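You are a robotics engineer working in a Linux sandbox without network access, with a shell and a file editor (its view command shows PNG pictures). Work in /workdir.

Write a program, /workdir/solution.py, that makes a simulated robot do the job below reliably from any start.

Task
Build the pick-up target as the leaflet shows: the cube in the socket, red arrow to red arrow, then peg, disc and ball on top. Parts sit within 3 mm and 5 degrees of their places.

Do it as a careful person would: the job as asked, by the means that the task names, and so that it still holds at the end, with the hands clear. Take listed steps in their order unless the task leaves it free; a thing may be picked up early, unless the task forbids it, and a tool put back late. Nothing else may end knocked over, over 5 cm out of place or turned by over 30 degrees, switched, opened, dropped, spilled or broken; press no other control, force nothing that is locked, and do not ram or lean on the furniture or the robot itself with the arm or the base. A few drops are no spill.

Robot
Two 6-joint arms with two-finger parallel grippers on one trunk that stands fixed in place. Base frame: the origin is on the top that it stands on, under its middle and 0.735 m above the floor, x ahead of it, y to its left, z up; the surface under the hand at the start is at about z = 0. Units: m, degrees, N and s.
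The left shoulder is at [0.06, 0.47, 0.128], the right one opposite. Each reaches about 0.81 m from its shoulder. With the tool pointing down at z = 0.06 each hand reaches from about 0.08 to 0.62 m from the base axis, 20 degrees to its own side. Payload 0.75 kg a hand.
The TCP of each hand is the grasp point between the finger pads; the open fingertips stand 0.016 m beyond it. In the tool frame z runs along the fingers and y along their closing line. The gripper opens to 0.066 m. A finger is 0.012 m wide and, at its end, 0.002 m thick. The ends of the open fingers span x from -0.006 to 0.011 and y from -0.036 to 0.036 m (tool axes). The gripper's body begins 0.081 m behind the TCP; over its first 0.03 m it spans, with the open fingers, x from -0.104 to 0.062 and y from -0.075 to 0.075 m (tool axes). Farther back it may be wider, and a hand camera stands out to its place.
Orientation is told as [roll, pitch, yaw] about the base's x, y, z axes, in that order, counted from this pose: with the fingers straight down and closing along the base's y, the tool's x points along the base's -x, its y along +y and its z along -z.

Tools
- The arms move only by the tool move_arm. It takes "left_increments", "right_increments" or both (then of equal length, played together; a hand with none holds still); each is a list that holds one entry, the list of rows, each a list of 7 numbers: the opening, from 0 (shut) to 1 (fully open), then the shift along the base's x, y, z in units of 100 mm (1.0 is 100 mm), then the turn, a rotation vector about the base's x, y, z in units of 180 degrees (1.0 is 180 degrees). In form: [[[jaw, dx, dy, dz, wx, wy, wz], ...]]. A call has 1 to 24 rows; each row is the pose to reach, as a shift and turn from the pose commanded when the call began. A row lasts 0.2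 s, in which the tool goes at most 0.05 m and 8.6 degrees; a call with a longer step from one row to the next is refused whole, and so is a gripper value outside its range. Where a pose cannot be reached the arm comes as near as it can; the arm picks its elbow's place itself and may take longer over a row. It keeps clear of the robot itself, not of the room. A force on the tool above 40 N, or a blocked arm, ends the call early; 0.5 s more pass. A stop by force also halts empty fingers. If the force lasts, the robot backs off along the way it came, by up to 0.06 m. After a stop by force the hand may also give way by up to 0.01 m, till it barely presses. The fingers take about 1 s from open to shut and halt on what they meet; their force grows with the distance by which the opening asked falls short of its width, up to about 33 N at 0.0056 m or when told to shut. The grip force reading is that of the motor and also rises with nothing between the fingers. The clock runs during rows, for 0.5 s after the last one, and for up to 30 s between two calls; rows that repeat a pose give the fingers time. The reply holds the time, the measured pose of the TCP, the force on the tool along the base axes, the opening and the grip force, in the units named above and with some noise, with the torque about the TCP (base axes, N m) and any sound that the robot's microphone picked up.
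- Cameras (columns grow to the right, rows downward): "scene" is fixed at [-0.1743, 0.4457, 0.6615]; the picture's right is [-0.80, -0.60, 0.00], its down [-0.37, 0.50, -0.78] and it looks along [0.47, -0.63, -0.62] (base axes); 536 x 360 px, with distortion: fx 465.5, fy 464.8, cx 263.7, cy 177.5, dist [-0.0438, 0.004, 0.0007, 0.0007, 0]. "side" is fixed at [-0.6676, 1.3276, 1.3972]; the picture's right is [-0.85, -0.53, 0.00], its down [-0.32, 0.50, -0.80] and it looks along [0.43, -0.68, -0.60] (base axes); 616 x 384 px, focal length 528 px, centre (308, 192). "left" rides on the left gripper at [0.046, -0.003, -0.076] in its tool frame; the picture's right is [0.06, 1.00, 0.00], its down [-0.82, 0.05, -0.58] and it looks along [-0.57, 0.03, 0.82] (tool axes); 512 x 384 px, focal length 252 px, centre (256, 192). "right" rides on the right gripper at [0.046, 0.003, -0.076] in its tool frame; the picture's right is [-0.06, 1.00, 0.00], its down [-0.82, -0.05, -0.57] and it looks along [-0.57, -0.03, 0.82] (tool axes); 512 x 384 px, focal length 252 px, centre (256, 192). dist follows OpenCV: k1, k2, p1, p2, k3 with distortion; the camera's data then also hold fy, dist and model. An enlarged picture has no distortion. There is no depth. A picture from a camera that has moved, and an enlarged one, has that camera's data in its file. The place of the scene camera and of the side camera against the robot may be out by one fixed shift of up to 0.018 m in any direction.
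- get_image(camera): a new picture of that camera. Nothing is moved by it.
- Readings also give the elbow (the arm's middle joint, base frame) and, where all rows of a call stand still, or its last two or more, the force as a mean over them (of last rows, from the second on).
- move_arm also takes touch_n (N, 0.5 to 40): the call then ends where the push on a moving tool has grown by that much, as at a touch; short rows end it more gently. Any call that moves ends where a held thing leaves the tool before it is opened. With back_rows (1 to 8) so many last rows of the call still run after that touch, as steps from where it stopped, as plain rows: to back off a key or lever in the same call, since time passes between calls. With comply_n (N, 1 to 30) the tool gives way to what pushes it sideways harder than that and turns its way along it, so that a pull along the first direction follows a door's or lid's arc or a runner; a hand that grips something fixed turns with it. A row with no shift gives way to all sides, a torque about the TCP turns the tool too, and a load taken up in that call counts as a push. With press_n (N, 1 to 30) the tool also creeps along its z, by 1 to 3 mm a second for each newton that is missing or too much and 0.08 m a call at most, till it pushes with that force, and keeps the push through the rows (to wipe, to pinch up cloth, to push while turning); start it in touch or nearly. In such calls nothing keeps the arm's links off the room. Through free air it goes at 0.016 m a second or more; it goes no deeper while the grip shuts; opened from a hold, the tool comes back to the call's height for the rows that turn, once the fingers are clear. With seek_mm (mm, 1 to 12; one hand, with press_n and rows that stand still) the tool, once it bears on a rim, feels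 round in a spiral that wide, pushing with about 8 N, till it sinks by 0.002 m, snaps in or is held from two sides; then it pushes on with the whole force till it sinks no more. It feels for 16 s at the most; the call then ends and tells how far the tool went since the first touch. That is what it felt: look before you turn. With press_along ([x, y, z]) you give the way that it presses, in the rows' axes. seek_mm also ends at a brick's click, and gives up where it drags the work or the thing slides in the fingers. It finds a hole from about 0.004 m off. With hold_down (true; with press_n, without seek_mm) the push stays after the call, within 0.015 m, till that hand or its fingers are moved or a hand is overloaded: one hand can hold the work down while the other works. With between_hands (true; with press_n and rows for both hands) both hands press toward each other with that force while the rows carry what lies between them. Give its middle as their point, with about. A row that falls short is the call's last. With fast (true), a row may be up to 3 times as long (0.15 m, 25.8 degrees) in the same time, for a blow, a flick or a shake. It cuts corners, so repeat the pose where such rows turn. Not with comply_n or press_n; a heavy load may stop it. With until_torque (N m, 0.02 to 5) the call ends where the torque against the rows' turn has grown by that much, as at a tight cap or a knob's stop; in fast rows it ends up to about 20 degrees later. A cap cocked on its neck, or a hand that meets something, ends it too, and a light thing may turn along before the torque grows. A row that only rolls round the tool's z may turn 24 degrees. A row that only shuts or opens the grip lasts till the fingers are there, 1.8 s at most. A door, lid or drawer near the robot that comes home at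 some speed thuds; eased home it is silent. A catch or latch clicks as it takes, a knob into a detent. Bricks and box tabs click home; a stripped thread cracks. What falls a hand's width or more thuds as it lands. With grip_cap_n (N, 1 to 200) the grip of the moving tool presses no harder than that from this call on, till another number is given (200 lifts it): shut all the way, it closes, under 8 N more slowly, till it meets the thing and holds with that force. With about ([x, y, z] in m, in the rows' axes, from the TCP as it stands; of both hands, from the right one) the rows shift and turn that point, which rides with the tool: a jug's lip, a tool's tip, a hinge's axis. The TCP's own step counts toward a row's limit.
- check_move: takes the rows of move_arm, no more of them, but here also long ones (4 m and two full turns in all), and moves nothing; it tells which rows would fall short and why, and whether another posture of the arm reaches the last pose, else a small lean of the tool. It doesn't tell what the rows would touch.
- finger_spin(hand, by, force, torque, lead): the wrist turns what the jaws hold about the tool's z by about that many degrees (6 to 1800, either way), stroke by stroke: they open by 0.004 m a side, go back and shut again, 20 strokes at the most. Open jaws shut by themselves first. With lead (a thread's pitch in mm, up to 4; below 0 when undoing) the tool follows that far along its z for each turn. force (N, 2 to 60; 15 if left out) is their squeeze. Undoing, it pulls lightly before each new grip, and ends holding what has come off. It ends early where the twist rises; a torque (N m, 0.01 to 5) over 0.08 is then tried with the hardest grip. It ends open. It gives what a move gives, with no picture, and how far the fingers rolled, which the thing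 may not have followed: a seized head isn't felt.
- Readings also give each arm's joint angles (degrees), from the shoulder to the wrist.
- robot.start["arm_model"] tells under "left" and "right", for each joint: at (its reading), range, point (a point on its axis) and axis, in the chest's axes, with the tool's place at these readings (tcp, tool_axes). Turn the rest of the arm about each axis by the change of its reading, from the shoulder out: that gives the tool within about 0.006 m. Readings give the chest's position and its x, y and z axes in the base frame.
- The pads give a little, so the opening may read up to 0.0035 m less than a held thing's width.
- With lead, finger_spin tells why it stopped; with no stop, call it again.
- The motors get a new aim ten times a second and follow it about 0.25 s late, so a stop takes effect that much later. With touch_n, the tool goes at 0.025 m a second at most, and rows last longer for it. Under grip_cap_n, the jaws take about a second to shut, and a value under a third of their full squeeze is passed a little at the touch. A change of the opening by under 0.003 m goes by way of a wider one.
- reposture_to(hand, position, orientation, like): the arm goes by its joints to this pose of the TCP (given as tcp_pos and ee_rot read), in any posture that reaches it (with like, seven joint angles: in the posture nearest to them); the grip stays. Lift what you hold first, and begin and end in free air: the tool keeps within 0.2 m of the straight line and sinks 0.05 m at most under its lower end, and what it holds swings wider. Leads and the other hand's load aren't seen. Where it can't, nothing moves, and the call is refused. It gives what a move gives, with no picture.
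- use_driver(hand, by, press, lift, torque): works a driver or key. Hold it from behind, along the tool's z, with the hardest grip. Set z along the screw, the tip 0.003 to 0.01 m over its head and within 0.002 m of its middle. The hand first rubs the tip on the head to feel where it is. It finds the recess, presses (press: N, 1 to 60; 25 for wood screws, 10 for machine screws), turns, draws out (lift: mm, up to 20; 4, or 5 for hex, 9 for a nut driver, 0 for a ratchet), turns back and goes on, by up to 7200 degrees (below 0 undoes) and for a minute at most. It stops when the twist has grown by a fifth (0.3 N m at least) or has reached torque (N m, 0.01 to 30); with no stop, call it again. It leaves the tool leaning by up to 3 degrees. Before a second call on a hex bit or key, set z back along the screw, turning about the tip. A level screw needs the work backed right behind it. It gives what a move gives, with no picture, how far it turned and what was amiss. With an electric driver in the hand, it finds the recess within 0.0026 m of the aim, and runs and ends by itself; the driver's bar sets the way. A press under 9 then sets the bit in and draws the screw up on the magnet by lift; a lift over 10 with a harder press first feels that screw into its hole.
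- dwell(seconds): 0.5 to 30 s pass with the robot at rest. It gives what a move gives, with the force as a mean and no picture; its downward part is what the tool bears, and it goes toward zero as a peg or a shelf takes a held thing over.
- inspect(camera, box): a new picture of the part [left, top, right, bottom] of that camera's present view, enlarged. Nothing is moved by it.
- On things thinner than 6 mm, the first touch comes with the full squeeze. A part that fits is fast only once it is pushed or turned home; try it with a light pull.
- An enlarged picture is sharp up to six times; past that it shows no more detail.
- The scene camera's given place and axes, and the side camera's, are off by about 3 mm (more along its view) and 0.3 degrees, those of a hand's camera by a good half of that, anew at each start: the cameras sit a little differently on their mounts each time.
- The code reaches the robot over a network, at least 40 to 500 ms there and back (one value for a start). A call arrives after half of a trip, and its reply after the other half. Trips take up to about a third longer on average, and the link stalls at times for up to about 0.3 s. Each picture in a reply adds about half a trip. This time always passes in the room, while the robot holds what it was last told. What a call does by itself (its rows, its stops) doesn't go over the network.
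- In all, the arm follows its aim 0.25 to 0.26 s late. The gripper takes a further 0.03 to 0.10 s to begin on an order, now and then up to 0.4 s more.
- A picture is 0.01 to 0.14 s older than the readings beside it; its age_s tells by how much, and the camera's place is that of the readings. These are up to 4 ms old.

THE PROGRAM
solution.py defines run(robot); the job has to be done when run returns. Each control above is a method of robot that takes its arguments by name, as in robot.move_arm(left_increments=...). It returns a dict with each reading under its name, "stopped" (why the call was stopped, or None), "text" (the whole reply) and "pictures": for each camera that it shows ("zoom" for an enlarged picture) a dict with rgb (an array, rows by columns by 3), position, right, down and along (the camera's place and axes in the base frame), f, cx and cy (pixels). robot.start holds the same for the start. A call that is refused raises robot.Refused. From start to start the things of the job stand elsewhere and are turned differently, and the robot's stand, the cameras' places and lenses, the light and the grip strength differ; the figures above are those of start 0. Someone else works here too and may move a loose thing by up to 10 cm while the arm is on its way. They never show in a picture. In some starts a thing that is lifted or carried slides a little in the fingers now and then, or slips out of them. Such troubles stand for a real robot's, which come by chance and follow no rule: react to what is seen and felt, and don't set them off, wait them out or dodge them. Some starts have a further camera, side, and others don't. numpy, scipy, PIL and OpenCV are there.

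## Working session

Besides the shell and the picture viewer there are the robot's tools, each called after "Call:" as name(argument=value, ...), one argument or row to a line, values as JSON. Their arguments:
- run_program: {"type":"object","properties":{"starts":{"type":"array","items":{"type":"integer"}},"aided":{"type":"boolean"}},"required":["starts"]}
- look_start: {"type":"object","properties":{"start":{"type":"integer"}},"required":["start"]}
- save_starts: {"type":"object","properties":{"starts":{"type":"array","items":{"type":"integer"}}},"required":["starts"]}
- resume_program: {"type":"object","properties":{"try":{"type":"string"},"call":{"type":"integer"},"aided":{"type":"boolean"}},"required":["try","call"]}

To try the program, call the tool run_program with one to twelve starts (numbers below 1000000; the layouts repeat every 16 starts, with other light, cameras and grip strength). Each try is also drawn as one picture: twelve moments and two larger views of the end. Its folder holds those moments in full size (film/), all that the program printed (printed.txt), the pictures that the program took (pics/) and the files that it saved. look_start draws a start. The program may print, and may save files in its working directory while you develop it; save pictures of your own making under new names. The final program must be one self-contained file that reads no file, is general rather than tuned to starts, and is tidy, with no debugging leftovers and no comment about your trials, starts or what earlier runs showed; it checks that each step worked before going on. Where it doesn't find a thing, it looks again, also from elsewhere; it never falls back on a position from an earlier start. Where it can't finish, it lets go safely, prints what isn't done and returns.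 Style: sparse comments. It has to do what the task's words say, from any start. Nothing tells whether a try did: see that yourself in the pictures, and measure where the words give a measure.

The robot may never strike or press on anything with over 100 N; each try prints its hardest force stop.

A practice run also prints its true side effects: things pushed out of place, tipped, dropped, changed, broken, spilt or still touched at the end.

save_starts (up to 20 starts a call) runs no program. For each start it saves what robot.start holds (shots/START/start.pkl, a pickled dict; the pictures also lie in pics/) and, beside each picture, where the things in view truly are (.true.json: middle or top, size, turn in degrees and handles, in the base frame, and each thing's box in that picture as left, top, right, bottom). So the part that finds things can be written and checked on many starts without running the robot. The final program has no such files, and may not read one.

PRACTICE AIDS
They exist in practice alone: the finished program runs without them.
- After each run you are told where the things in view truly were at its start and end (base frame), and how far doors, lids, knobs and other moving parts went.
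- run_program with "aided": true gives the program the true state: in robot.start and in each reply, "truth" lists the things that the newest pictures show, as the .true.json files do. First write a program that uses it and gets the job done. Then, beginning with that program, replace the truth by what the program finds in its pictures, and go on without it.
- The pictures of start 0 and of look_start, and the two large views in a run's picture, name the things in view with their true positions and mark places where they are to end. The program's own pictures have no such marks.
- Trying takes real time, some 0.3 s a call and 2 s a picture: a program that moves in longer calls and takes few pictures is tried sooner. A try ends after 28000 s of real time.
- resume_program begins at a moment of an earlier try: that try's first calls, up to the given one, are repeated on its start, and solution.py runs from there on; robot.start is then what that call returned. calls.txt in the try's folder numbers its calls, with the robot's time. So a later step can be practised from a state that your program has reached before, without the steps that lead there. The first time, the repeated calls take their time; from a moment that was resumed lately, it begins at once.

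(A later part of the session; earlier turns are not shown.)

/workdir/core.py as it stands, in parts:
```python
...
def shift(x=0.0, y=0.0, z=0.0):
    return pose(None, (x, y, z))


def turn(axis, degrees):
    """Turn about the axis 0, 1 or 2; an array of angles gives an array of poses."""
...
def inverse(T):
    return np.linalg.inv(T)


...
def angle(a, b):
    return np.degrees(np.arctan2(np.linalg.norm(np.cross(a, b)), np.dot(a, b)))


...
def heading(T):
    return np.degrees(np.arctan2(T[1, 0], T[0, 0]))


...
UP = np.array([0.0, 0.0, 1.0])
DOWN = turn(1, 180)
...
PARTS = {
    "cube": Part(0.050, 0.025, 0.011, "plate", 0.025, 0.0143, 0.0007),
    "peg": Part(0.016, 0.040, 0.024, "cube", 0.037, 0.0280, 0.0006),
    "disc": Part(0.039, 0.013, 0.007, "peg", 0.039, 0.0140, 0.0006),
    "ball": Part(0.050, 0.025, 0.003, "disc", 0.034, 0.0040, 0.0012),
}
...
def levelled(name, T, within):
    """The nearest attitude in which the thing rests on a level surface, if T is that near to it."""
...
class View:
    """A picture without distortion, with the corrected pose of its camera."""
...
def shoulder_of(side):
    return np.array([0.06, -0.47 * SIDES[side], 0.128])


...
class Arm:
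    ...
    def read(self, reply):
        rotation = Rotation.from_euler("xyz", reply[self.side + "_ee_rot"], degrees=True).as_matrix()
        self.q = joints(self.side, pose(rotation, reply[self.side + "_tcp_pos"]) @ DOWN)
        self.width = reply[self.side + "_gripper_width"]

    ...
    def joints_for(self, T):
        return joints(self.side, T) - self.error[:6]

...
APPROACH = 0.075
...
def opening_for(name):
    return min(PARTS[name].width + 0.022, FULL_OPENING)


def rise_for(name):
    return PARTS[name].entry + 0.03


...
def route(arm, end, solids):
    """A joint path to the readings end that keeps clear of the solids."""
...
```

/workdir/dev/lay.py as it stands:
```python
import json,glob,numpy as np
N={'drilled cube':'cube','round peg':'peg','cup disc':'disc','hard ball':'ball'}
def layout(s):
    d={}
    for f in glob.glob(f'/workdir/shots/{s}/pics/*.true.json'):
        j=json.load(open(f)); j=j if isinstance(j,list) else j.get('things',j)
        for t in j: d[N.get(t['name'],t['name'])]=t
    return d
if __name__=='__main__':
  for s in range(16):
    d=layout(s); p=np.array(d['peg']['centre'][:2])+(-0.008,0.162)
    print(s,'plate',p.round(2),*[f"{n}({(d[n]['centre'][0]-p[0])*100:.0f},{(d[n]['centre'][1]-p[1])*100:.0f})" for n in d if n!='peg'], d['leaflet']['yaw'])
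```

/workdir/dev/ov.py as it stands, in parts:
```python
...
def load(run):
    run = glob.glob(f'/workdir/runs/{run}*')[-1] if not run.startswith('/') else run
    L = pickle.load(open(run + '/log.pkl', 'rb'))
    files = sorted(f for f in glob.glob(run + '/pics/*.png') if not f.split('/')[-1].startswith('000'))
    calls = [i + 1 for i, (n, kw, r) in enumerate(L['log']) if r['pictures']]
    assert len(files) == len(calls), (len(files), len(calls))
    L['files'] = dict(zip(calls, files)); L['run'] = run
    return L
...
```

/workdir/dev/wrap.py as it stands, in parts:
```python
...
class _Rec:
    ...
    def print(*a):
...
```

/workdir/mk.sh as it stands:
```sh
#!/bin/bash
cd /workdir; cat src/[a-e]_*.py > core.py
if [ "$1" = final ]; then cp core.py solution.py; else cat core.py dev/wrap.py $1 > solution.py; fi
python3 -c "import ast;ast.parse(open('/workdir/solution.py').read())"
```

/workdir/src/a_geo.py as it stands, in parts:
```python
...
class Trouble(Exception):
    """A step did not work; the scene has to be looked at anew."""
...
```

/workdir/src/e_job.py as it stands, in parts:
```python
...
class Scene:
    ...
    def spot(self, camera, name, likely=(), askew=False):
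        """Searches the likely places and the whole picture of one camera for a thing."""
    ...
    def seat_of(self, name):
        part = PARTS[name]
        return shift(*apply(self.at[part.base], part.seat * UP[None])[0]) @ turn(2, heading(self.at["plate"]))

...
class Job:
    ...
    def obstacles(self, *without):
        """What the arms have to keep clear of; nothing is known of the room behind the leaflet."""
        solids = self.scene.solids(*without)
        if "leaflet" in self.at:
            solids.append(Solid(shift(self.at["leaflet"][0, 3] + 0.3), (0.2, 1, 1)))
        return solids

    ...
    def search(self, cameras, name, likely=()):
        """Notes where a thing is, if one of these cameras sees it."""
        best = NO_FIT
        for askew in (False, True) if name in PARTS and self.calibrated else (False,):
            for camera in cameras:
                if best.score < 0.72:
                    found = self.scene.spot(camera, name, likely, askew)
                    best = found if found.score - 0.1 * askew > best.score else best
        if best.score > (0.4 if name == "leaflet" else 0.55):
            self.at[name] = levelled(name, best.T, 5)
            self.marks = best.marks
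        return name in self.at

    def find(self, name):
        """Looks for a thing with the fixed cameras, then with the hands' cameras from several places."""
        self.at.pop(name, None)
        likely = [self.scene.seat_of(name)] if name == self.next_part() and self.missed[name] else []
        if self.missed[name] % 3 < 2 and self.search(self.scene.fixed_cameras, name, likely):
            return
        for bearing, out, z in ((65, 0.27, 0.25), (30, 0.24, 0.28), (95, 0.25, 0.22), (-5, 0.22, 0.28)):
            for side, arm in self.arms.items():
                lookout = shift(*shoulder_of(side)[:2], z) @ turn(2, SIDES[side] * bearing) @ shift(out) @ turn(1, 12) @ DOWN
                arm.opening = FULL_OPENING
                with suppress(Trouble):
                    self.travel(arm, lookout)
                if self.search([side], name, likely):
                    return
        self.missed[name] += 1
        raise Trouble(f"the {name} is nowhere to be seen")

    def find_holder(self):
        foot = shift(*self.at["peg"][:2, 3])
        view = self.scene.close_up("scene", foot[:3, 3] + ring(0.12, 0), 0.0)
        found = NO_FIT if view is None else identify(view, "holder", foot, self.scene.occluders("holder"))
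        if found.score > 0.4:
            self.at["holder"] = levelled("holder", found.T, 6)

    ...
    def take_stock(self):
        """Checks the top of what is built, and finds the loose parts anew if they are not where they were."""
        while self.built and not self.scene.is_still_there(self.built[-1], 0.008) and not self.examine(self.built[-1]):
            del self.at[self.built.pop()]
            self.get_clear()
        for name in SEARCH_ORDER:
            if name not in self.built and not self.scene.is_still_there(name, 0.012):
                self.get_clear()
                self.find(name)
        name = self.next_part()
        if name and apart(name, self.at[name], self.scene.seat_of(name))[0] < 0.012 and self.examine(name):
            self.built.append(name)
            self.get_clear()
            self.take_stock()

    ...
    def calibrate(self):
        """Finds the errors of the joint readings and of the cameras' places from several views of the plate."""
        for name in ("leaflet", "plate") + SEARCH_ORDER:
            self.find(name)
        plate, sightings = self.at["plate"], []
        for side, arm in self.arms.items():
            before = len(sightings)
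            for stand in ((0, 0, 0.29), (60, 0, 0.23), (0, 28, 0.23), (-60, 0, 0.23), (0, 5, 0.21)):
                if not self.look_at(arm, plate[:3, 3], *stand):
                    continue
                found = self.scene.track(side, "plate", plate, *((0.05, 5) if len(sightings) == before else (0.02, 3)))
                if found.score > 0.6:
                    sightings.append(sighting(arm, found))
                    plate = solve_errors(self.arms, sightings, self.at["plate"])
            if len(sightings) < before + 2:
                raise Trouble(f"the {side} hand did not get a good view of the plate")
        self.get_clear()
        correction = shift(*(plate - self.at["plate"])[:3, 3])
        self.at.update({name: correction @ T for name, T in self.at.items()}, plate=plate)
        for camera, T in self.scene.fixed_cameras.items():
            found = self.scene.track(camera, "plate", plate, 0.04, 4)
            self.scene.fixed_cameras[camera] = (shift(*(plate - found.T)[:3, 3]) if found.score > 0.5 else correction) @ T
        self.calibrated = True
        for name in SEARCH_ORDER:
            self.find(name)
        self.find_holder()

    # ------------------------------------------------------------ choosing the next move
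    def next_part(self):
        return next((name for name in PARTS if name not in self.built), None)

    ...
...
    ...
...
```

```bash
        now, later = (grip_costs(arms, name, [self.at[name]], s).min() for s in (solids, solids + tower))
        return later > now + 0.6 * HANDLING

    def plan(self):
        name = self.next_part()
        move = self.move_to_seat(name)
        for other in PARTS:
            if other == name or other in self.built:
                continue
            nearest = min(apart(other, self.at[other], self.at[thing])[0] for thing in (name, "plate"))
            if nearest < 0.16 and (self.gets_boxed_in(other)
                                   or move.cost > HANDLING and self.move_to_seat(name, other).cost + HANDLING < move.cost):
                aside = self.move_aside(other)
                if np.isfinite(aside.cost):
                    return aside
        if np.isinf(move.cost):
            del self.at[name]
            self.missed[name] += 1
            raise Trouble(f"no way is found to take the {name}")
        return move

    # ------------------------------------------------------------ taking and setting

    def watch(self, arm, name, expected, span):
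        """Measures a part while the hand closes in on it; it may have been moved meanwhile."""
        found = self.scene.track(arm.side, name, self.at[name], span, 2)
        marked = name != "cube" or expected[2, 2] < 0.8 or found.marks > 0.65 or found.seen < 0.85
        if found.score > 0.55 and marked:
            self.at[name] = levelled(name, found.T, 4)
            distance, turned = apart(name, self.at[name], expected)
            if distance < 0.018 and turned < 12:
                return self.at[name]
        self.back_off(arm)
        del self.at[name]
        if not self.search([arm.side], name):
            self.missed[name] += 1
        raise Trouble(f"the {name} is not where it was")

    def pick(self, move):
        name, arm, grip = move.name, move.arm, move.grip
        self.at[name] = move.start
        arm.opening = opening_for(name)
        self.travel(arm, move.start @ grip @ shift(z=-APPROACH))
        T = self.watch(arm, name, move.start, 0.018)
        arm.among_things = True
        arm.line(T @ grip @ shift(z=-0.04), 0.008)
        T = self.watch(arm, name, move.start, 0.008)
        arm.settle(T @ grip @ shift(z=-0.04), 0.003, 2)
        arm.line(T @ grip, 0.007)
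        T = self.watch(arm, name, move.start, 0.008)
        arm.settle(T @ grip, 0.002, 4)
        arm.set_jaws(0.0)
        del self.at[name]
        self.missed[name] = 0
        if not arm.holds(name):
            raise Trouble(f"the fingers did not close on the {name}")
        arm.load, arm.in_hand = name, inverse(arm.tool) @ T
        arm.in_hand[1, 3] = 0
        arm.line(shift(z=rise_for(name)) @ arm.tool, 0.007)
        self.scene.measure_load(arm)

    def choose_stand(self, arm, goals):
        """The best of the goals, and the tool pose for it, with the part as it now sits in the fingers."""
        name, extra = arm.load, 0
        if name == "ball":
            turns = GRIPS[name][0] @ pose(arm.in_hand[:3, :3])
            turns[..., :3, 3] = 0
            turns, extra = turns.reshape(-1, 4, 4), np.tile(SLANT_COSTS[name], len(turns))
        else:
            turns = turn(2, np.arange(0, 360, 360 if name == "cube" else 5))
        tools = np.array(goals)[:, None] @ turns @ inverse(arm.in_hand)
        cost = stand_costs(arm, name, tools, self.obstacles()) + extra
        if np.isinf(cost.min()):
            raise Trouble(f"the {name} cannot be set down as it is held")
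        k = np.unravel_index(cost.argmin(), cost.shape)
        return goals[k[0]], tools[k]

    def insert(self, arm):
        """Sets the held part into its seat, aiming anew each time that it catches on the rim."""
        name, part, gap = arm.load, PARTS[arm.load], 0.0035
        stand = self.choose_stand(arm, [self.scene.seat_of(name)])[1]
        self.travel(arm, shift(z=rise_for(name)) @ stand)
        self.scene.measure_load(arm)
        if not self.scene.measure_base(arm, name, 0.008):
            raise Trouble(f"the {part.base} is not where it was")
        for attempt in range(8):
            arm.line(shift(z=part.entry + gap + 0.003) @ arm.tool_for(self.scene.seat_of(name), stand), 0.006)
            self.scene.measure_load(arm)
            self.scene.measure_base(arm, name, 0.003)
            # After three misses the aim is spread round the measured place.
            spread = turn(2, 144 * attempt)[:3, 0] * 0.0012 * (attempt > 2)
            seated = shift(*spread) @ arm.tool_for(self.scene.seat_of(name), stand)
            tip = apply(arm.in_hand, -part.half_height * (name != "ball") * UP[None])[0]
            home = apply(seated, tip[None])[0, 2]
            arm.poise(shift(z=part.entry - 0.001) @ seated, tip, part.play, gap + 0.001)
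            arm.lower(tip, home + max(part.entry - 0.008, -0.002))
            if arm.place_of(tip)[2] - home < part.entry - 0.004 and name != "ball":
                arm.press_down(seated[2, 3])
            left = arm.place_of(tip)[2] - home
            if left < max(part.entry / 2, 0.004):
                return self.release(arm)
            arm.line(shift(z=part.entry - left + gap + 0.003) @ arm.tool, 0.004, False)
        raise Trouble(f"the {name} does not go in")

    def set_aside(self, arm, goals):
        goal, stand = self.choose_stand(arm, goals)
        self.travel(arm, shift(z=rise_for(arm.load)) @ stand)
        with suppress(Trouble):
            self.scene.measure_load(arm)
        stand = arm.tool_for(goal, stand)
        arm.line(shift(z=0.008) @ stand, 0.007)
        arm.settle(shift(z=0.008) @ stand, 0.004, 2)
        arm.press_down(stand[2, 3])
        self.release(arm)

    def release(self, arm):
        arm.relax()
        self.at[arm.load], arm.load = arm.tool @ arm.in_hand, None
        self.back_off(arm)

    def back_off(self, arm):
        if arm.among_things:
            arm.among_things = False
            if arm.opening < arm.width:
                arm.set_jaws(min(arm.width + 0.022, FULL_OPENING))
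            arm.line(arm.tool @ shift(z=-0.06), 0.008)

    def get_clear(self):
        """Sets down what a hand still holds, and takes both hands out of the way."""
        for arm in self.arms.values():
            if arm.load:
                arm.line(shift(z=0.02) @ arm.tool, 0.007)
                self.set_aside(arm, self.resting_places(arm.load, arm.tool @ arm.in_hand))
            self.back_off(arm)
        for arm in sorted(self.arms.values(), key=lambda arm: -arm.tool[2, 3]):
            self.park(arm)

    # ------------------------------------------------------------ the whole

    def advance(self):
        move = self.plan()
        name, arm = move.name, move.arm
        self.pick(move)
        if move.goal is not None:
            self.set_aside(arm, [move.goal])
            return
        self.missed[name] = 3
        self.insert(arm)
        if not self.scene.is_seated(arm, name):
            raise Trouble(f"the {name} is not seen to sit in its place")
        self.built.append(name)

    def work(self):
        for _ in range(24):
            try:
                if not self.calibrated:
                    self.calibrate()
                self.get_clear()
                self.take_stock()
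                if self.next_part() is None:
                    self.get_clear()
                    return True
                self.advance()
            except Trouble as trouble:
                print(f"{trouble}; looking again".capitalize())
        return False

    def give_up(self):
        with suppress(Trouble):
            self.get_clear()
        for arm in self.arms.values():
            if arm.load:
                with suppress(Trouble):
                    for _ in range(3):
                        arm.press_down(0.0)
                    self.release(arm)
        print("Not done:", ", ".join(f"the {name} is not in its place" for name in PARTS if name not in self.built))


def run(robot):
    job = Job(robot)
    if job.work():
        print("Cube, peg, disc and ball sit in their places.")
    else:
        job.give_up()
EOF
python3 - <<'EOF'
p='/workdir/src/a_geo.py'; s=open(p).read()
s=s.replace("from collections import namedtuple\n","from collections import Counter, namedtuple\nfrom contextlib import suppress\n")
s=s.replace('''    "ball": Part(0.050, 0.025, 0.003, "disc", 0.034, 0.0040, 0.0012),
}
''','''    "ball": Part(0.050, 0.025, 0.003, "disc", 0.034, 0.0040, 0.0012),
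}
SEARCH_ORDER = ("ball", "peg", "cube", "disc")
''')
open(p,'w').write(s)
p='/workdir/src/c_arm.py'; s=open(p).read()
s=s.replace("FULL_OPENING = 0.066\n","FULL_OPENING = 0.066\nHAND_CAMERA = np.array([0.046, 0, -0.076])\n")
s=s.replace('''class Arm:
''','''def sighting(arm, found):
    """A view of the plate as the uncorrected readings tell it, with the weight that it deserves."""
    as_read = inverse(camera_correction(arm.side, arm.q, arm.error)) @ found.T
    spread = inverse(found.information + stiffness((5,) * 3, (0.02,) * 3)) + inverse(stiffness((0.15, 0.15, 0.1), (0.0003,) * 3))
    return arm.side, arm.q, as_read, np.linalg.cholesky(inverse(spread)).T


def solve_errors(arms, sightings, seen):
    """Sets the arms' errors so that all sightings agree on one plate near the one seen, and returns that."""
    usual = np.r_[0.5, 0.7, 0.7, 3, 3, 3, 0.25, 0.25, 0.25, 2, 2, 2]

    def plate_at(x):
        return shift(seen[0, 3] + x[0] / 1000, seen[1, 3] + x[1] / 1000, PLATE_TOP) @ turn(2, heading(seen) + x[2])

    def misses(x):
        errors, plate = dict(zip(arms, x[3:].reshape(2, 12))), plate_at(x)
        return np.concatenate([weight @ offset(camera_correction(side, q, errors[side]) @ T, plate)
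                               for side, q, T, weight in sightings] + [x / np.r_[10, 10, 0.6, usual, usual]])

    x = least_squares(misses, np.concatenate([np.zeros(3)] + [arm.error for arm in arms.values()]),
                      loss="soft_l1", f_scale=2, max_nfev=15).x
    for arm, error in zip(arms.values(), x[3:].reshape(2, 12)):
        arm.error = error
    return plate_at(x)


class Arm:
''')
s=s.replace('''    def send(self, commands):''','''    def tool_for(self, goal, like):
        """The tool pose that puts the held part at goal; a round part keeps the turn that it has with like."""
        T = goal if self.load == "cube" else like @ self.in_hand
        if self.load != "ball":
            T = aimed(T, T[:3, 2], goal[:3, 2])
        return pose(T[:3, :3], goal[:3, 3]) @ inverse(self.in_hand)

    def send(self, commands):''')
open(p,'w').write(s)
EOF
cat > dev/wrap.py <<'EOF'


# ---- development wrapper
import pickle as _pk, time as _tm, traceback as _tb
np.set_printoptions(precision=2, suppress=True, linewidth=190)
_N = {'drilled cube': 'cube', 'round peg': 'peg', 'cup disc': 'disc', 'hard ball': 'ball', 'leaflet': 'leaflet'}
class _Rec:
    def __init__(s, robot):
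        s.r = robot; s.start = robot.start; s.Refused = robot.Refused; s.log = []; s.truth = {}; s.fits = []; s.t = 0; s.last = {}
    def __getattr__(s, name):
        def call(**kw):
            r = getattr(s.r, name)(**kw)
            for t in r.get('truth') or []:
                if t['name'] in _N: s.truth[_N[t['name']]] = t
            s.t = r.get('time_s', s.t); s.last = r
            c = dict(r); c['pictures'] = {k: {a: b for a, b in p.items() if a != 'rgb'} for k, p in r['pictures'].items()}
            s.log.append((name, kw, c))
            if r.get('stopped') or 'short' in r['text'] or 'sound' in r['text'] or 'heard' in r['text']:
                print('   !!', r.get('stopped'), [l for l in r['text'].split('\n') if 'short' in l or 'sound' in l or 'heard' in l])
            return r
        return call
_run = run
def _debug(rec):
    global fit, print
    import builtins
    out = open('detail.txt', 'w')
    def print(*a):
        builtins.print(f'[{len(rec.log)}]', *a, file=out, flush=True)
        if not str(a[0]).startswith('  ') or '!!' in str(a[0]): builtins.print(f'[{len(rec.log)}]', *a)
    _fit = fit
    def fit(view, name, T, prior, others, *a):
        f = _fit(view, name, T, prior, others, *a)
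        rec.fits.append((getattr(view, 'call', None), name, view.T, T, f.T, f.score, prior, [(s.place, s.half, s.pad) for s in others], np.packbits(view.covered > 0) if not rec.fits or rec.fits[-1][0] != view.call else None))
        return f
    _vi = View.__init__
    def vi(s, *a): _vi(s, *a); s.call = len(rec.log)
    View.__init__ = vi
    def tr(name, T):
        t = rec.truth.get(name)
        if T is None: return ''
        return f"{T[:3,3]*1000} tilt {angle(T[:3,2],UP):.1f} hd {heading(T):.1f}" + (f" | true {np.array(t['centre'])*1000} tilt {t['tilt']} yaw {t['yaw']}" if t else '')
    def wrap(cls, meth, after):
        old = getattr(cls, meth)
        def new(s, *a, **k):
            n = len(rec.log); r = old(s, *a, **k); rec.n = len(rec.log) - n; after(s, r, *a); return r
        setattr(cls, meth, new)
    F = lambda arm: np.array(rec.last[arm.side + '_wrist_force'])
    wrap(Scene, 'track', lambda s, r, cam, name, *a: print(f'  track {cam} {name} {r.score:.2f} seen {r.seen:.2f} marks {r.marks:.2f}', tr(name, r.T)))
    wrap(Scene, 'spot', lambda s, r, cam, name, *a: print(f'  spot {cam} {name} {a[1:]} {r.score:.2f} seen {r.seen:.2f} marks {r.marks:.2f}', tr(name, r.T)))
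    wrap(Scene, 'measure_load', lambda s, r, arm, *a: print(f'  load {arm.load} {max(f[5] for f in rec.fits if f[0] == len(rec.log)):.2f} w {arm.width} in', arm.in_hand[:3, 3] * 1000, np.degrees(np.arcsin(arm.in_hand[:2, 2])), tr(arm.load, arm.tool @ arm.in_hand)))
    wrap(Scene, 'is_seated', lambda s, r, arm, name: print(('  ' if r else '') + f'seated {name} {r}', (s.at[name] - s.seat_of(name))[:3, 3] * 1000))
    wrap(Job, 'calibrate', lambda s, r: print('  calib', tr('plate', s.at['plate']), *[a.error for a in s.arms.values()], *[T[:3, 3] * 1000 for T in s.scene.fixed_cameras.values()], 'holder' in s.at))
    wrap(Job, 'plan', lambda s, r: print(f'plan {r.name} {r.arm.side} cost {r.cost:.1f} tilt {angle((r.start @ r.grip)[:3, 2], -UP):.0f}', '' if r.goal is None else ('to ' + tr('', r.goal))))
    def poised(s, r, T, point, *a):
        aim = apply(T, point[None])[0]; rec.aim = aim
        print('  poise n', rec.n, 'pred', (s.place_of(point, s.lowered(s.q, point, aim[2])) - aim)[:2] * 1000, 'gap', round((s.place_of(point) - aim)[2] * 1000, 1), 'q', s.q.round(0))
    wrap(Arm, 'poise', poised)
    wrap(Arm, 'lower', lambda s, r, point, z: print(('  ' if (s.place_of(point) - rec.aim)[2] < -0.003 else '') + 'lower', s.load, (s.place_of(point) - rec.aim) * 1000, F(s)))
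    wrap(Arm, 'press_down', lambda s, r, z: print('  pressed n', rec.n, round((s.tool[2, 3] - z) * 1000, 1), F(s)))
def run(robot):
    rec = _Rec(robot); _debug(rec); t0 = _tm.process_time()
    try:
        _run(rec)
    except Exception:
        print(_tb.format_exc())
    _pk.dump(dict(log=rec.log, fits=rec.fits, start=robot.start), open('log.pkl', 'wb'))
    print('cpu', round(_tm.process_time() - t0), 'sim', rec.t)
EOF
./mk.sh && python3 -m pyflakes core.py; cat dev/t_find.py | head -50
```

```text
import sys,pickle,json,time; sys.path+=['/workdir']
exec(open('/workdir/src/a_geo.py').read()+open('/workdir/src/b_vis.py').read())
from tile import tile
np.set_printoptions(precision=1,suppress=True,linewidth=150)
N={'drilled cube':'cube','round peg':'peg','cup disc':'disc','hard ball':'ball','leaflet':'leaflet'}
for s in map(int,sys.argv[2:]):
    d=pickle.load(open(f'/workdir/shots/{s}/start.pkl','rb'))
    if sys.argv[1] not in d['pictures']: continue
    tr={N[t['name']]:t for t in json.load(open(f'/workdir/shots/{s}/pics/000_scene.true.json'))['things'] if t['name'] in N}
    v=View(d['pictures'][sys.argv[1]],np.eye(4)); known={}; out=[]; t0=time.time()
    P=np.array(tr['peg']['centre']); tr['plate']=dict(centre=P+[-.005,.162,-.04]); tr['holder']=dict(centre=P*[1,1,0])
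    for name in ['leaflet','plate','holder','ball','peg','cube','disc']:
        others=[x for n,T in known.items() for x in solids_of(n,T)]
        C=candidates(v,name,others,known); F=[identify(v,name,c,others,0.5) for c in C]
        if not F: out.append(name+' none'); continue
        k=int(np.argmax([f.score for f in F])); f=F[k]; known[name]=f.T
        out.append(f"{name}#{k} {f.score:.2f}/{sorted([0]+[g.score for g in F])[-2]:.2f} {np.round((f.T[:3,3]-tr[name]['centre'])[:2]*1000).astype(int)}"+(f" y{(heading(f.T)-tr[name].get('yaw',-90)-90+180)%360-180:.0f}" if name in('cube','plate','leaflet') else ''))
    print(s,' '.join(out),f'{time.time()-t0:.0f}s')
python3.13: No module named pyflakes
```

```bash
cd /workdir && python3 - <<'EOF'
p='/workdir/src/e_job.py'; s=open(p).read()
s=s.replace("            self.marks = best.marks\n","")
s=s.replace("if name == self.next_part() and self.missed[name] else []","if self.calibrated and name == self.next_part() else []")
s=s.replace("        self.missed[name] = 3\n","")
s=s.replace('''        self.calibrated = True
        for name in SEARCH_ORDER:
            self.find(name)
        self.find_holder()
''','''        for name in SEARCH_ORDER:
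            self.find(name)
        self.find_holder()
        self.calibrated = True
''')
open(p,'w').write(s)
EOF
./mk.sh; cat > dev/t_plan.py <<'EOF'
import sys,pickle,json,time; sys.path+=['/workdir','/workdir/dev']
from core import *
import core
from lay import layout
np.set_printoptions(precision=0,suppress=True,linewidth=150)
class Fake:
    class Refused(Exception): pass
    def __init__(s,d): s.start=d
    def get_image(s,camera): return dict(pictures={camera:s.start['pictures'][camera]})
    def inspect(s,camera,box):
        p=dict(s.start['pictures'][camera]); v=View(p,np.eye(4)); k=v.size[0]/(box[2]-box[0])
        M=np.array([[k,0,-(box[0]-.5)*k-.5],[0,k,-(box[1]-.5)*k-.5]])
        p.update(rgb=cv2.warpAffine(v.rgb,M,tuple(v.size),flags=cv2.INTER_CUBIC).clip(0,255).astype(np.uint8),f=p['f']*k,cx=(p['cx']-box[0])*k,cy=(p['cy']-box[1])*k,dist=None)
        return dict(pictures=dict(zoom=p))
def job_of(s):
    d=pickle.load(open(f'/workdir/shots/{s}/start.pkl','rb')); job=Job(Fake(d)); L=layout(s)
    try: at=pickle.load(open(f'/workdir/shots/{s}/at.pkl','rb'))
    except Exception:
        for n in ('leaflet','plate','ball','peg','cube','disc'): job.search(['scene'],n)
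        job.find_holder(); at=dict(job.at)
        c=np.mean([np.array(L[n]['centre'])-at[n][:3,3] for n in ('cube','disc','ball') if n in at],0)
        at={n:shift(*c)@T for n,T in at.items()}
        for n in PARTS: at[n]=shift(*L[n]['centre'])@turn(2,L[n]['yaw']+90)
        at['plate'][2,3]=0.008; at['leaflet'][2,3]=0
        if 'holder' in at: at['holder'][:3,3]=at['peg'][:3,3]*(1,1,0)
        pickle.dump(at,open(f'/workdir/shots/{s}/at.pkl','wb'))
    job.at.update(at); job.calibrated=True
    for side,arm in job.arms.items(): arm.q=arm.joints_for(shift(0.38,shoulder_of(side)[1],0.2)@DOWN)
    return job
def play(job,out):
    for _ in range(12):
        if job.next_part() is None: break
        try:
            m=job.plan(); arm=m.arm; q0=arm.q; job.at[m.name]=m.start
            arm.opening=opening_for(m.name); arm.width=arm.opening
            n1=len(route(arm,arm.joints_for(m.start@m.grip@shift(z=-APPROACH)),job.obstacles()))
            del job.at[m.name]; arm.load=m.name; arm.in_hand=inverse(m.grip); arm.width=PARTS[m.name].width; arm.opening=0
            arm.q=arm.joints_for(shift(z=rise_for(m.name))@m.start@m.grip)
            goal,stand=job.choose_stand(arm,[job.scene.seat_of(m.name) if m.goal is None else m.goal])
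            n2=len(route(arm,arm.joints_for(shift(z=rise_for(m.name))@stand),job.obstacles()))
            job.at[m.name]=levelled(m.name,stand@arm.in_hand,5); arm.load=None; arm.width=arm.opening=opening_for(m.name)
            arm.q=arm.joints_for(stand@shift(z=-0.06)); n3=len(route(arm,q0,job.obstacles())); arm.q=q0
            q=arm.joints_for(stand)
            out.append(f"{m.name}-{arm.side[0]} {m.cost:.1f} t{angle((m.start@m.grip)[:3,2],-UP):.0f}/{angle(stand[:3,2],-UP):.0f} e{q[2]:.0f} r{n1},{n2},{n3}"+('' if m.goal is None else f" ->{goal[:2,3]*100}z{goal[2,2]:.0f}"))
            if m.goal is None: job.built.append(m.name)
        except Trouble as t: out.append('TROUBLE '+str(t)); break
if __name__=='__main__':
  for s in map(int,sys.argv[1:]):
    job=job_of(s); t0=time.time(); out=[]
    rel={n:((job.at[n]-job.at['plate'])[:3,3]*100).round() for n in PARTS}
    print(s,'plate',job.at['plate'][:2,3]*100,round(heading(job.at['plate'])),'holder' in job.at,*[f'{n}{v}' for n,v in rel.items()])
    play(job,out); print('    ',' | '.join(out),f'{time.time()-t0:.0f}s',flush=True)
EOF
(python3 dev/t_plan.py 0 1 2 3 4 5 6 7 > /tmp/p1.txt 2>&1 & python3 dev/t_plan.py 8 9 10 11 12 13 14 15 > /tmp/p2.txt 2>&1; wait); cat /tmp/p1.txt /tmp/p2.txt
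```

```text
0 plate [25. -5.] 0 True cube[ 10. -10.   2.] peg[  1. -16.   4.] disc[-12.  13.   0.] ball[  1. -10.   2.]
     cube-r 0.4 t8/8 e85 r14,34,34 | peg-r 0.0 t8/8 e92 r12,13,17 | disc-r 0.4 t0/0 e81 r25,15,17 | ball-r 0.3 t15/0 e77 r13,21,18 2s
1 plate [20.  0.] -180 True cube[-4. 29.  2.] peg[  1. -17.   4.] disc[-3. 14.  0.] ball[ 3. -7.  2.]
     cube-l 0.6 t8/8 e88 r17,32,20 | peg-r 0.0 t8/8 e82 r15,11,21 | disc-l 0.3 t0/0 e72 r16,12,20 | ball-r 0.4 t22/8 e75 r19,22,20 2s
2 plate [25. -6.] 1 True cube[ 6. 39.  2.] peg[  1. -15.   4.] disc[-11.  24.   0.] ball[  8. -18.   2.]
     cube-l 0.6 t8/8 e62 r23,41,22 | peg-r 0.0 t8/8 e94 r12,11,17 | disc-l 0.7 t8/8 e54 r15,18,22 | ball-r 0.2 t0/0 e79 r10,24,18 2s
Traceback (most recent call last):
  File "/workdir/dev/t_plan.py", line 17, in job_of
    try: at=pickle.load(open(f'/workdir/shots/{s}/at.pkl','rb'))
                        ~~~~^^^^^^^^^^^^^^^^^^^^^^^^^^^^^^^^^^^
FileNotFoundError: [Errno 2] No such file or directory: '/workdir/shots/3/at.pkl'

During handling of the above exception, another exception occurred:

Traceback (most recent call last):
  File "/workdir/dev/t_plan.py", line 49, in <module>
    job=job_of(s); t0=time.time(); out=[]
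  File "/workdir/dev/t_plan.py", line 24, in job_of
    at['plate'][2,3]=0.008; at['leaflet'][2,3]=0
    ~~^^^^^^^^^
KeyError: 'plate'
8 plate [24. -5.] 0 True cube[-8. 24.  2.] peg[  1. -16.   4.] disc[ 0. 24.  0.] ball[  7. -11.   2.]
     cube-l 0.5 t8/8 e59 r31,31,22 | peg-r 0.0 t8/8 e92 r12,11,18 | disc-l 0.5 t8/8 e59 r13,17,21 | ball-r 0.2 t0/0 e77 r14,24,18 2s
Traceback (most recent call last):
  File "/workdir/dev/t_plan.py", line 17, in job_of
    try: at=pickle.load(open(f'/workdir/shots/{s}/at.pkl','rb'))
                        ~~~~^^^^^^^^^^^^^^^^^^^^^^^^^^^^^^^^^^^
FileNotFoundError: [Errno 2] No such file or directory: '/workdir/shots/9/at.pkl'

During handling of the above exception, another exception occurred:

Traceback (most recent call last):
  File "/workdir/dev/t_plan.py", line 49, in <module>
    job=job_of(s); t0=time.time(); out=[]
  File "/workdir/dev/t_plan.py", line 24, in job_of
    at['plate'][2,3]=0.008; at['leaflet'][2,3]=0
    ~~^^^^^^^^^
KeyError: 'plate'
```

```bash
cd /workdir && rm -f shots/*/at.pkl && python3 - <<'EOF'
p='/workdir/dev/t_plan.py'; s=open(p).read()
a=s.index("        p=dict(s.start['pictures'][camera]); v=View"); b=s.index("def job_of")
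s=s[:a]+"        return dict(pictures=dict(zoom=s.start['pictures'][camera]))\n"+s[b:]
s=s.replace("for n in ('leaflet','plate','ball','peg','cube','disc'): job.search(['scene'],n)","for n in ('leaflet','plate','ball','peg','cube','disc'):\n            f=job.scene.spot('scene',n)\n            if f.T is not None: job.at[n]=levelled(n,f.T,9)\n        job.at['plate']=shift(*job.at['plate'][:3,3])")
s=s.replace("c=np.mean(","c=np.median(")
open(p,'w').write(s)
EOF
(python3 dev/t_plan.py 0 1 2 3 4 5 6 7 > /tmp/p1.txt 2>&1 & python3 dev/t_plan.py 8 9 10 11 12 13 14 15 > /tmp/p2.txt 2>&1; wait); cat /tmp/p1.txt /tmp/p2.txt
```

```text
0 plate [24. -5.] 0 True cube[ 10. -11.   2.] peg[  1. -17.   4.] disc[-12.  12.   0.] ball[  2. -11.   2.]
     cube-r 0.4 t8/8 e84 r14,34,34 | peg-r 0.0 t8/8 e91 r12,13,17 | disc-r 0.4 t0/0 e80 r25,15,17 | ball-r 0.3 t15/0 e76 r13,22,18 2s
1 plate [20.  0.] 0 True cube[-4. 29.  2.] peg[  1. -17.   4.] disc[-3. 14.  0.] ball[ 3. -7.  2.]
     cube-l 0.1 t8/8 e89 r16,18,20 | peg-r 0.0 t8/8 e82 r15,11,21 | disc-l 0.3 t0/0 e73 r16,12,20 | ball-r 0.4 t22/8 e75 r18,23,20 2s
2 plate [24. -5.] 0 True cube[ 7. 38.  2.] peg[  1. -16.   4.] disc[-11.  23.   0.] ball[  9. -18.   2.]
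     cube-l 0.6 t8/8 e59 r25,29,22 | peg-r 0.0 t8/8 e92 r12,11,17 | disc-l 0.5 t8/8 e58 r15,17,21 | ball-r 0.2 t0/0 e77 r10,24,18 1s
3 plate [34. -4.] 0 True cube[-16.  -4.   2.] peg[  1. -17.   4.] disc[18. 34.  0.] ball[-1.  5.  2.]
     cube-r 0.2 t8/8 e80 r18,16,17 | peg-r 0.0 t8/8 e77 r10,12,16 | disc-l 1.0 t15/15 e54 r9,26,20 | ball-l 1.2 t30/22 e61 r17,19,20 2s
4 plate [25. -5.] 0 True cube[-11.   2.   2.] peg[  1. -16.   4.] disc[ 3. -9.  0.] ball[8. 4. 2.]
     cube-l 0.2 t8/8 e67 r25,12,21 | peg-r 0.0 t8/8 e91 r12,11,17 | disc-r 0.3 t0/0 e80 r14,13,17 | ball-r 0.5 t0/0 e76 r22,20,18 2s
5 plate [25. -5.] 0 True cube[ 4. 31.  2.] peg[  1. -16.   4.] disc[-12.  -1.   0.] ball[ -6. -28.   2.]
     cube-l 0.5 t8/8 e65 r19,41,22 | peg-r 0.0 t8/8 e92 r12,11,18 | disc-r 0.3 t0/0 e82 r22,14,19 | ball-r 0.2 t0/0 e78 r10,29,19 2s
6 plate [ 20. -10.] 0 True cube[ 8. 35.  2.] peg[  1. -16.   4.] disc[  7. -11.   0.] ball[-3. -9.  2.]
     cube-l 0.6 t8/8 e52 r13,28,24 | peg-r 0.0 t8/8 e108 r14,11,18 | disc-r 0.3 t0/0 e98 r14,13,18 | ball-r 0.5 t8/0 e94 r23,20,19 2s
7 plate [20.  5.] 0 True cube[-12.  14.   2.] peg[  1. -16.   4.] disc[ 1. 23.  0.] ball[ -8. -14.   2.]
     cube-l 0.5 t8/8 e91 r18,28,37 | peg-r 0.0 t8/8 e67 r17,11,24 | disc-l 0.3 t0/0 e87 r14,16,20 | ball-l 0.3 t8/0 e83 r28,23,20 2s
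8 plate [25. -5.] 0 True cube[-9. 24.  2.] peg[  1. -16.   4.] disc[-0. 25.  0.] ball[  7. -11.   2.]
     cube-l 0.6 t8/8 e58 r31,31,22 | peg-r 0.0 t8/8 e92 r12,11,18 | disc-l 0.5 t8/8 e57 r13,17,21 | ball-r 0.2 t0/0 e77 r14,23,18 2s
9 plate [30. -0.] 0 True cube[-12.  12.   2.] peg[  1. -16.   4.] disc[ 3. 13.  0.] ball[  1. -10.   2.]
     cube-l 0.2 t8/8 e69 r16,12,19 | peg-r 0.0 t8/8 e72 r12,12,18 | disc-l 0.4 t8/8 e67 r14,12,19 | ball-r 0.3 t0/8 e65 r15,21,19 2s
10 plate [20. -5.] 0 True cube[ 8. 19.  2.] peg[  1. -16.   4.] disc[-1. 18.  0.] ball[ 10. -20.   2.]
     cube-l 0.2 t8/8 e63 r18,18,23 | peg-r 0.0 t8/8 e97 r12,11,18 | disc-l 0.4 t8/8 e64 r16,14,22 | ball-r 0.2 t0/0 e83 r10,25,19 2s
11 plate [ 25. -10.] 0 True cube[ 9. -2.  2.] peg[  1. -16.   4.] disc[-0.  9.  0.] ball[ -1. -32.   2.]
     cube-r 0.1 t8/8 e107 r15,16,17 | peg-r 0.0 t8/8 e103 r10,11,15 | disc-r 0.3 t0/0 e94 r20,13,15 | ball-r 0.2 t0/0 e90 r8,33,16 2s
12 plate [ 29. -10.] 0 True cube[-0. 11.  2.] peg[  1. -16.   4.] disc[-4. 35.  0.] ball[-6.  2.  2.]
     cube-r 0.4 t8/8 e91 r23,17,36 | peg-r 0.0 t8/8 e98 r9,12,16 | disc-l 2.2 t22/22 e51 r32,24,22 | ball-r 0.9 t30/0 e85 r33,34,16 2s
13 plate [25. 10.] 0 True cube[ 1. 14.  2.] peg[  1. -16.   4.] disc[-2. 21.  0.] ball[-1.  6.  2.]
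     cube-l 0.1 t8/8 e108 r17,15,19 | peg-l 0.1 t8/8 e104 r23,11,17 | disc-l 0.3 t0/0 e94 r10,15,17 | ball-l 0.7 t22/0 e90 r17,22,16 2s
14 plate [25.  5.] 0 True cube[10. -9.  2.] peg[  1. -16.   4.] disc[ 6. 15.  0.] ball[ 14. -24.   2.]
     cube-r 0.2 t8/8 e59 r17,14,22 | peg-r 0.1 t8/8 e61 r15,11,21 | disc-l 0.3 t0/0 e80 r12,14,17 | ball-r 0.5 t0/15 e64 r14,33,21 2s
15 plate [30. 10.] 0 True cube[-3. 11.  2.] peg[  1. -16.   4.] disc[-22.  10.   0.] ball[  5. -29.   2.]
     cube-l 0.1 t8/8 e100 r12,12,19 | peg-l 0.3 t15/15 e104 r22,11,15 | disc-l 0.3 t0/0 e87 r17,17,17 | ball-r 1.1 t0/30 e61 r16,30,22 1s
```

```bash
cd /workdir && python3 - <<'EOF'
p='/workdir/src/e_job.py'; s=open(p).read()
s=s.replace('''                if found.score > 0.6:
                    sightings''','''                if found.score > 0.6 and (found.marks > 0.5 or len(sightings) > before):
                    sightings''')
s=s.replace('''                raise Trouble(f"the {side} hand did not get a good view of the plate")''','''                self.missed["plate"] += 1
                raise Trouble(f"the {side} hand did not get a good view of the plate")''')
open(p,'w').write(s)
EOF
./mk.sh
```

```text
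(no output)
```

Call:
run_program(
  starts=[3,9,12,13],
  aided=true,
)

```text
start 3: the program ran to its end; ended at 222 s after 211 calls; force stops 0; side effects: none; picture: runs/013_start3/film.png
truly, at the start (base frame, m): drilled cube middle [0.18, -0.083, 0.025], turned -178.0 degrees; round peg middle [0.355, -0.212, 0.048], turned 90.0 degrees; cup disc middle [0.516, 0.295, 0.013], turned 172.0 degrees; hard ball middle [0.326, 0.005, 0.033], turned -158.0 degrees; leaflet middle [0.574, -0.143, 0.133], turned -79.0 degrees; tennis ball middle [0.665, -0.45, 0.033], turned -90.0 degrees
truly, at the end (base frame, m): drilled cube middle [0.345, -0.05, 0.033], turned -90.0 degrees; round peg middle [0.346, -0.051, 0.07], turned 108.0 degrees; cup disc middle [0.346, -0.051, 0.109], turned 133.0 degrees; hard ball middle [0.346, -0.051, 0.143], turned -144.0 degrees; clipboard middle [0.465, -0.57, 0.009], turned -93.0 degrees; camera middle [0.635, 0.45, 0.044], turned -65.0 degrees; tennis ball middle [0.665, -0.45, 0.033], turned -90.0 degrees; leaflet middle [0.574, -0.143, 0.133], turned -79.0 degrees
[69] plan cube right cost 0.2 tilt 8 
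[100] plan peg right cost 0.0 tilt 8 
[104] The peg is not where it was; looking again
[110] plan peg right cost 0.0 tilt 8 
[141] plan disc left cost 0.6 tilt 22 
[168] lower disc [ 1.91 -1.9   1.2 ] [-5.  10.3  2.4]
[185] plan ball left cost 1.1 tilt 30 
[204] lower ball [-0.69 -0.97 -2.38] [ 0.7 -1.3  4.3]
[211] Cube, peg, disc and ball sit in their places.
[211] cpu 14 sim 221.3

start 9: the program ran to its end; ended at 200 s after 180 calls; force stops 0; side effects: none; picture: runs/013_start9/film.png
truly, at the start (base frame, m): drilled cube middle [0.181, 0.118, 0.025], turned -147.0 degrees; round peg middle [0.305, -0.162, 0.048], turned 90.0 degrees; cup disc middle [0.326, 0.129, 0.013], turned 110.0 degrees; hard ball middle [0.314, -0.103, 0.025], turned -17.0 degrees; leaflet middle [0.55, 0.007, 0.133], turned -89.0 degrees; tennis ball middle [0.615, -0.4, 0.033], turned -90.0 degrees
truly, at the end (base frame, m): drilled cube middle [0.295, 0.0, 0.033], turned -90.0 degrees; round peg middle [0.295, 0.0, 0.07], turned 108.0 degrees; cup disc middle [0.296, 0.0, 0.109], turned 97.0 degrees; hard ball middle [0.296, 0.0, 0.143], turned -16.0 degrees; clipboard middle [0.415, -0.52, 0.009], turned -93.0 degrees; camera middle [0.585, 0.5, 0.044], turned -65.0 degrees; tennis ball middle [0.615, -0.4, 0.033], turned -90.0 degrees
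[54] plan cube left cost 0.2 tilt 8 
[58] The cube is not where it was; looking again
[63] plan cube left cost 0.2 tilt 8 
[94] plan peg right cost 0.0 tilt 8 
[126] plan disc left cost 0.0 tilt 8 
[156] plan ball right cost 0.4 tilt 0 
[173] lower ball [ 0.9  -1.02 -2.68] [-4.3 -9.3  0.6]
[180] Cube, peg, disc and ball sit in their places.
[180] cpu 12 sim 200.2

start 12: the program ran to its end; ended at 519 s after 523 calls; force stops 0; side effects: none; picture: runs/013_start12/film.png
truly, at the start (base frame, m): drilled cube middle [0.29, 0.007, 0.025], turned -170.0 degrees; round peg middle [0.305, -0.262, 0.048], turned 90.0 degrees; cup disc middle [0.256, 0.253, 0.013], turned -92.0 degrees; hard ball middle [0.236, -0.083, 0.033], turned 41.0 degrees; leaflet middle [0.464, -0.092, 0.133], turned -96.0 degrees; tennis ball middle [0.615, -0.5, 0.033], turned -90.0 degrees; clipboard middle [0.415, -0.62, 0.009], turned -93.0 degrees
truly, at the end (base frame, m): drilled cube middle [0.239, 0.028, 0.025], turned -171.0 degrees; round peg middle [0.305, -0.262, 0.048], turned 90.0 degrees; cup disc middle [0.256, 0.253, 0.013], turned -92.0 degrees; hard ball middle [0.236, -0.083, 0.033], turned 41.0 degrees; clipboard middle [0.415, -0.62, 0.009], turned -93.0 degrees; camera middle [0.585, 0.4, 0.044], turned -65.0 degrees; tennis ball middle [0.615, -0.5, 0.033], turned -90.0 degrees; leaflet middle [0.464, -0.092, 0.133], turned -96.0 degrees
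[23] The left hand did not get a good view of the plate; looking again
[49] The left hand did not get a good view of the plate; looking again
[71] The left hand did not get a good view of the plate; looking again
[92] The left hand did not get a good view of the plate; looking again
[116] The left hand did not get a good view of the plate; looking again
[138] The left hand did not get a good view of the plate; looking again
[159] The left hand did not get a good view of the plate; looking again
[180] The left hand did not get a good view of the plate; looking again
[202] The left hand did not get a good view of the plate; looking again
[223] The left hand did not get a good view of the plate; looking again
[244] The left hand did not get a good view of the plate; looking again
[266] The left hand did not get a good view of the plate; looking again
[287] The left hand did not get a good view of the plate; looking again
[308] The left hand did not get a good view of the plate; looking again
[330] The left hand did not get a good view of the plate; looking again
[351] The left hand did not get a good view of the plate; looking again
[372] The left hand did not get a good view of the plate; looking again
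[394] The left hand did not get a good view of the plate; looking again
[415] The left hand did not get a good view of the plate; looking again
[436] The left hand did not get a good view of the plate; looking again
[458] The left hand did not get a good view of the plate; looking again
[479] The left hand did not get a good view of the plate; looking again
[500] The left hand did not get a good view of the plate; looking again
[522] The left hand did not get a good view of the plate; looking again
[523] Not done: the cube is not in its place, the peg is not in its place, the disc is not in its place, the ball is not in its place
[523] cpu 46 sim 518.6

start 13: the program ran to its end; ended at 264 s after 223 calls; force stops 0; side effects: none; picture: runs/013_start13/film.png
truly, at the start (base frame, m): drilled cube middle [0.251, 0.241, 0.025], turned -94.0 degrees; round peg middle [0.255, -0.062, 0.048], turned 90.0 degrees; cup disc middle [0.221, 0.308, 0.013], turned -93.0 degrees; hard ball middle [0.235, 0.16, 0.033], turned -4.0 degrees; clipboard middle [0.365, -0.42, 0.009], turned -93.0 degrees; tennis ball middle [0.565, -0.3, 0.033], turned -90.0 degrees; camera middle [0.535, 0.6, 0.044], turned -65.0 degrees; leaflet middle [0.433, 0.127, 0.133], turned -94.0 degrees
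truly, at the end (base frame, m): drilled cube middle [0.245, 0.1, 0.033], turned -90.0 degrees; round peg middle [0.246, 0.099, 0.07], turned 101.0 degrees; cup disc middle [0.246, 0.099, 0.109], turned -110.0 degrees; hard ball middle [0.245, 0.099, 0.143], turned 13.0 degrees; clipboard middle [0.365, -0.42, 0.009], turned -93.0 degrees; camera middle [0.535, 0.6, 0.044], turned -65.0 degrees; tennis ball middle [0.565, -0.3, 0.033], turned -90.0 degrees; leaflet middle [0.433, 0.127, 0.133], turned -94.0 degrees
[52] plan cube left cost 0.1 tilt 8 
[78] lower cube [ 2.03 -1.24  1.32] [-4.3  5.9  9.7]
[84] lower cube [ 0.63 -2.42  0.01] [-3.5  6.4  8.8]
[105] plan peg left cost 0.2 tilt 8 
[126] lower peg [-0.87 -2.8  -0.11] [-1.6  4.1 11.7]
[144] plan disc left cost 0.0 tilt 8 
[162] lower disc [ 2.32 -1.9   1.05] [-2.3  3.   8.5]
[173] lower disc [ 1.19 -1.85  0.8 ] [-1.4  4.1  8.3]
[180] lower disc [ 0.32 -1.56  0.46] [-3.1  6.   7.3]
[197] plan ball left cost 1.0 tilt 22 
[223] Cube, peg, disc and ball sit in their places.
[223] cpu 12 sim 264.1
```

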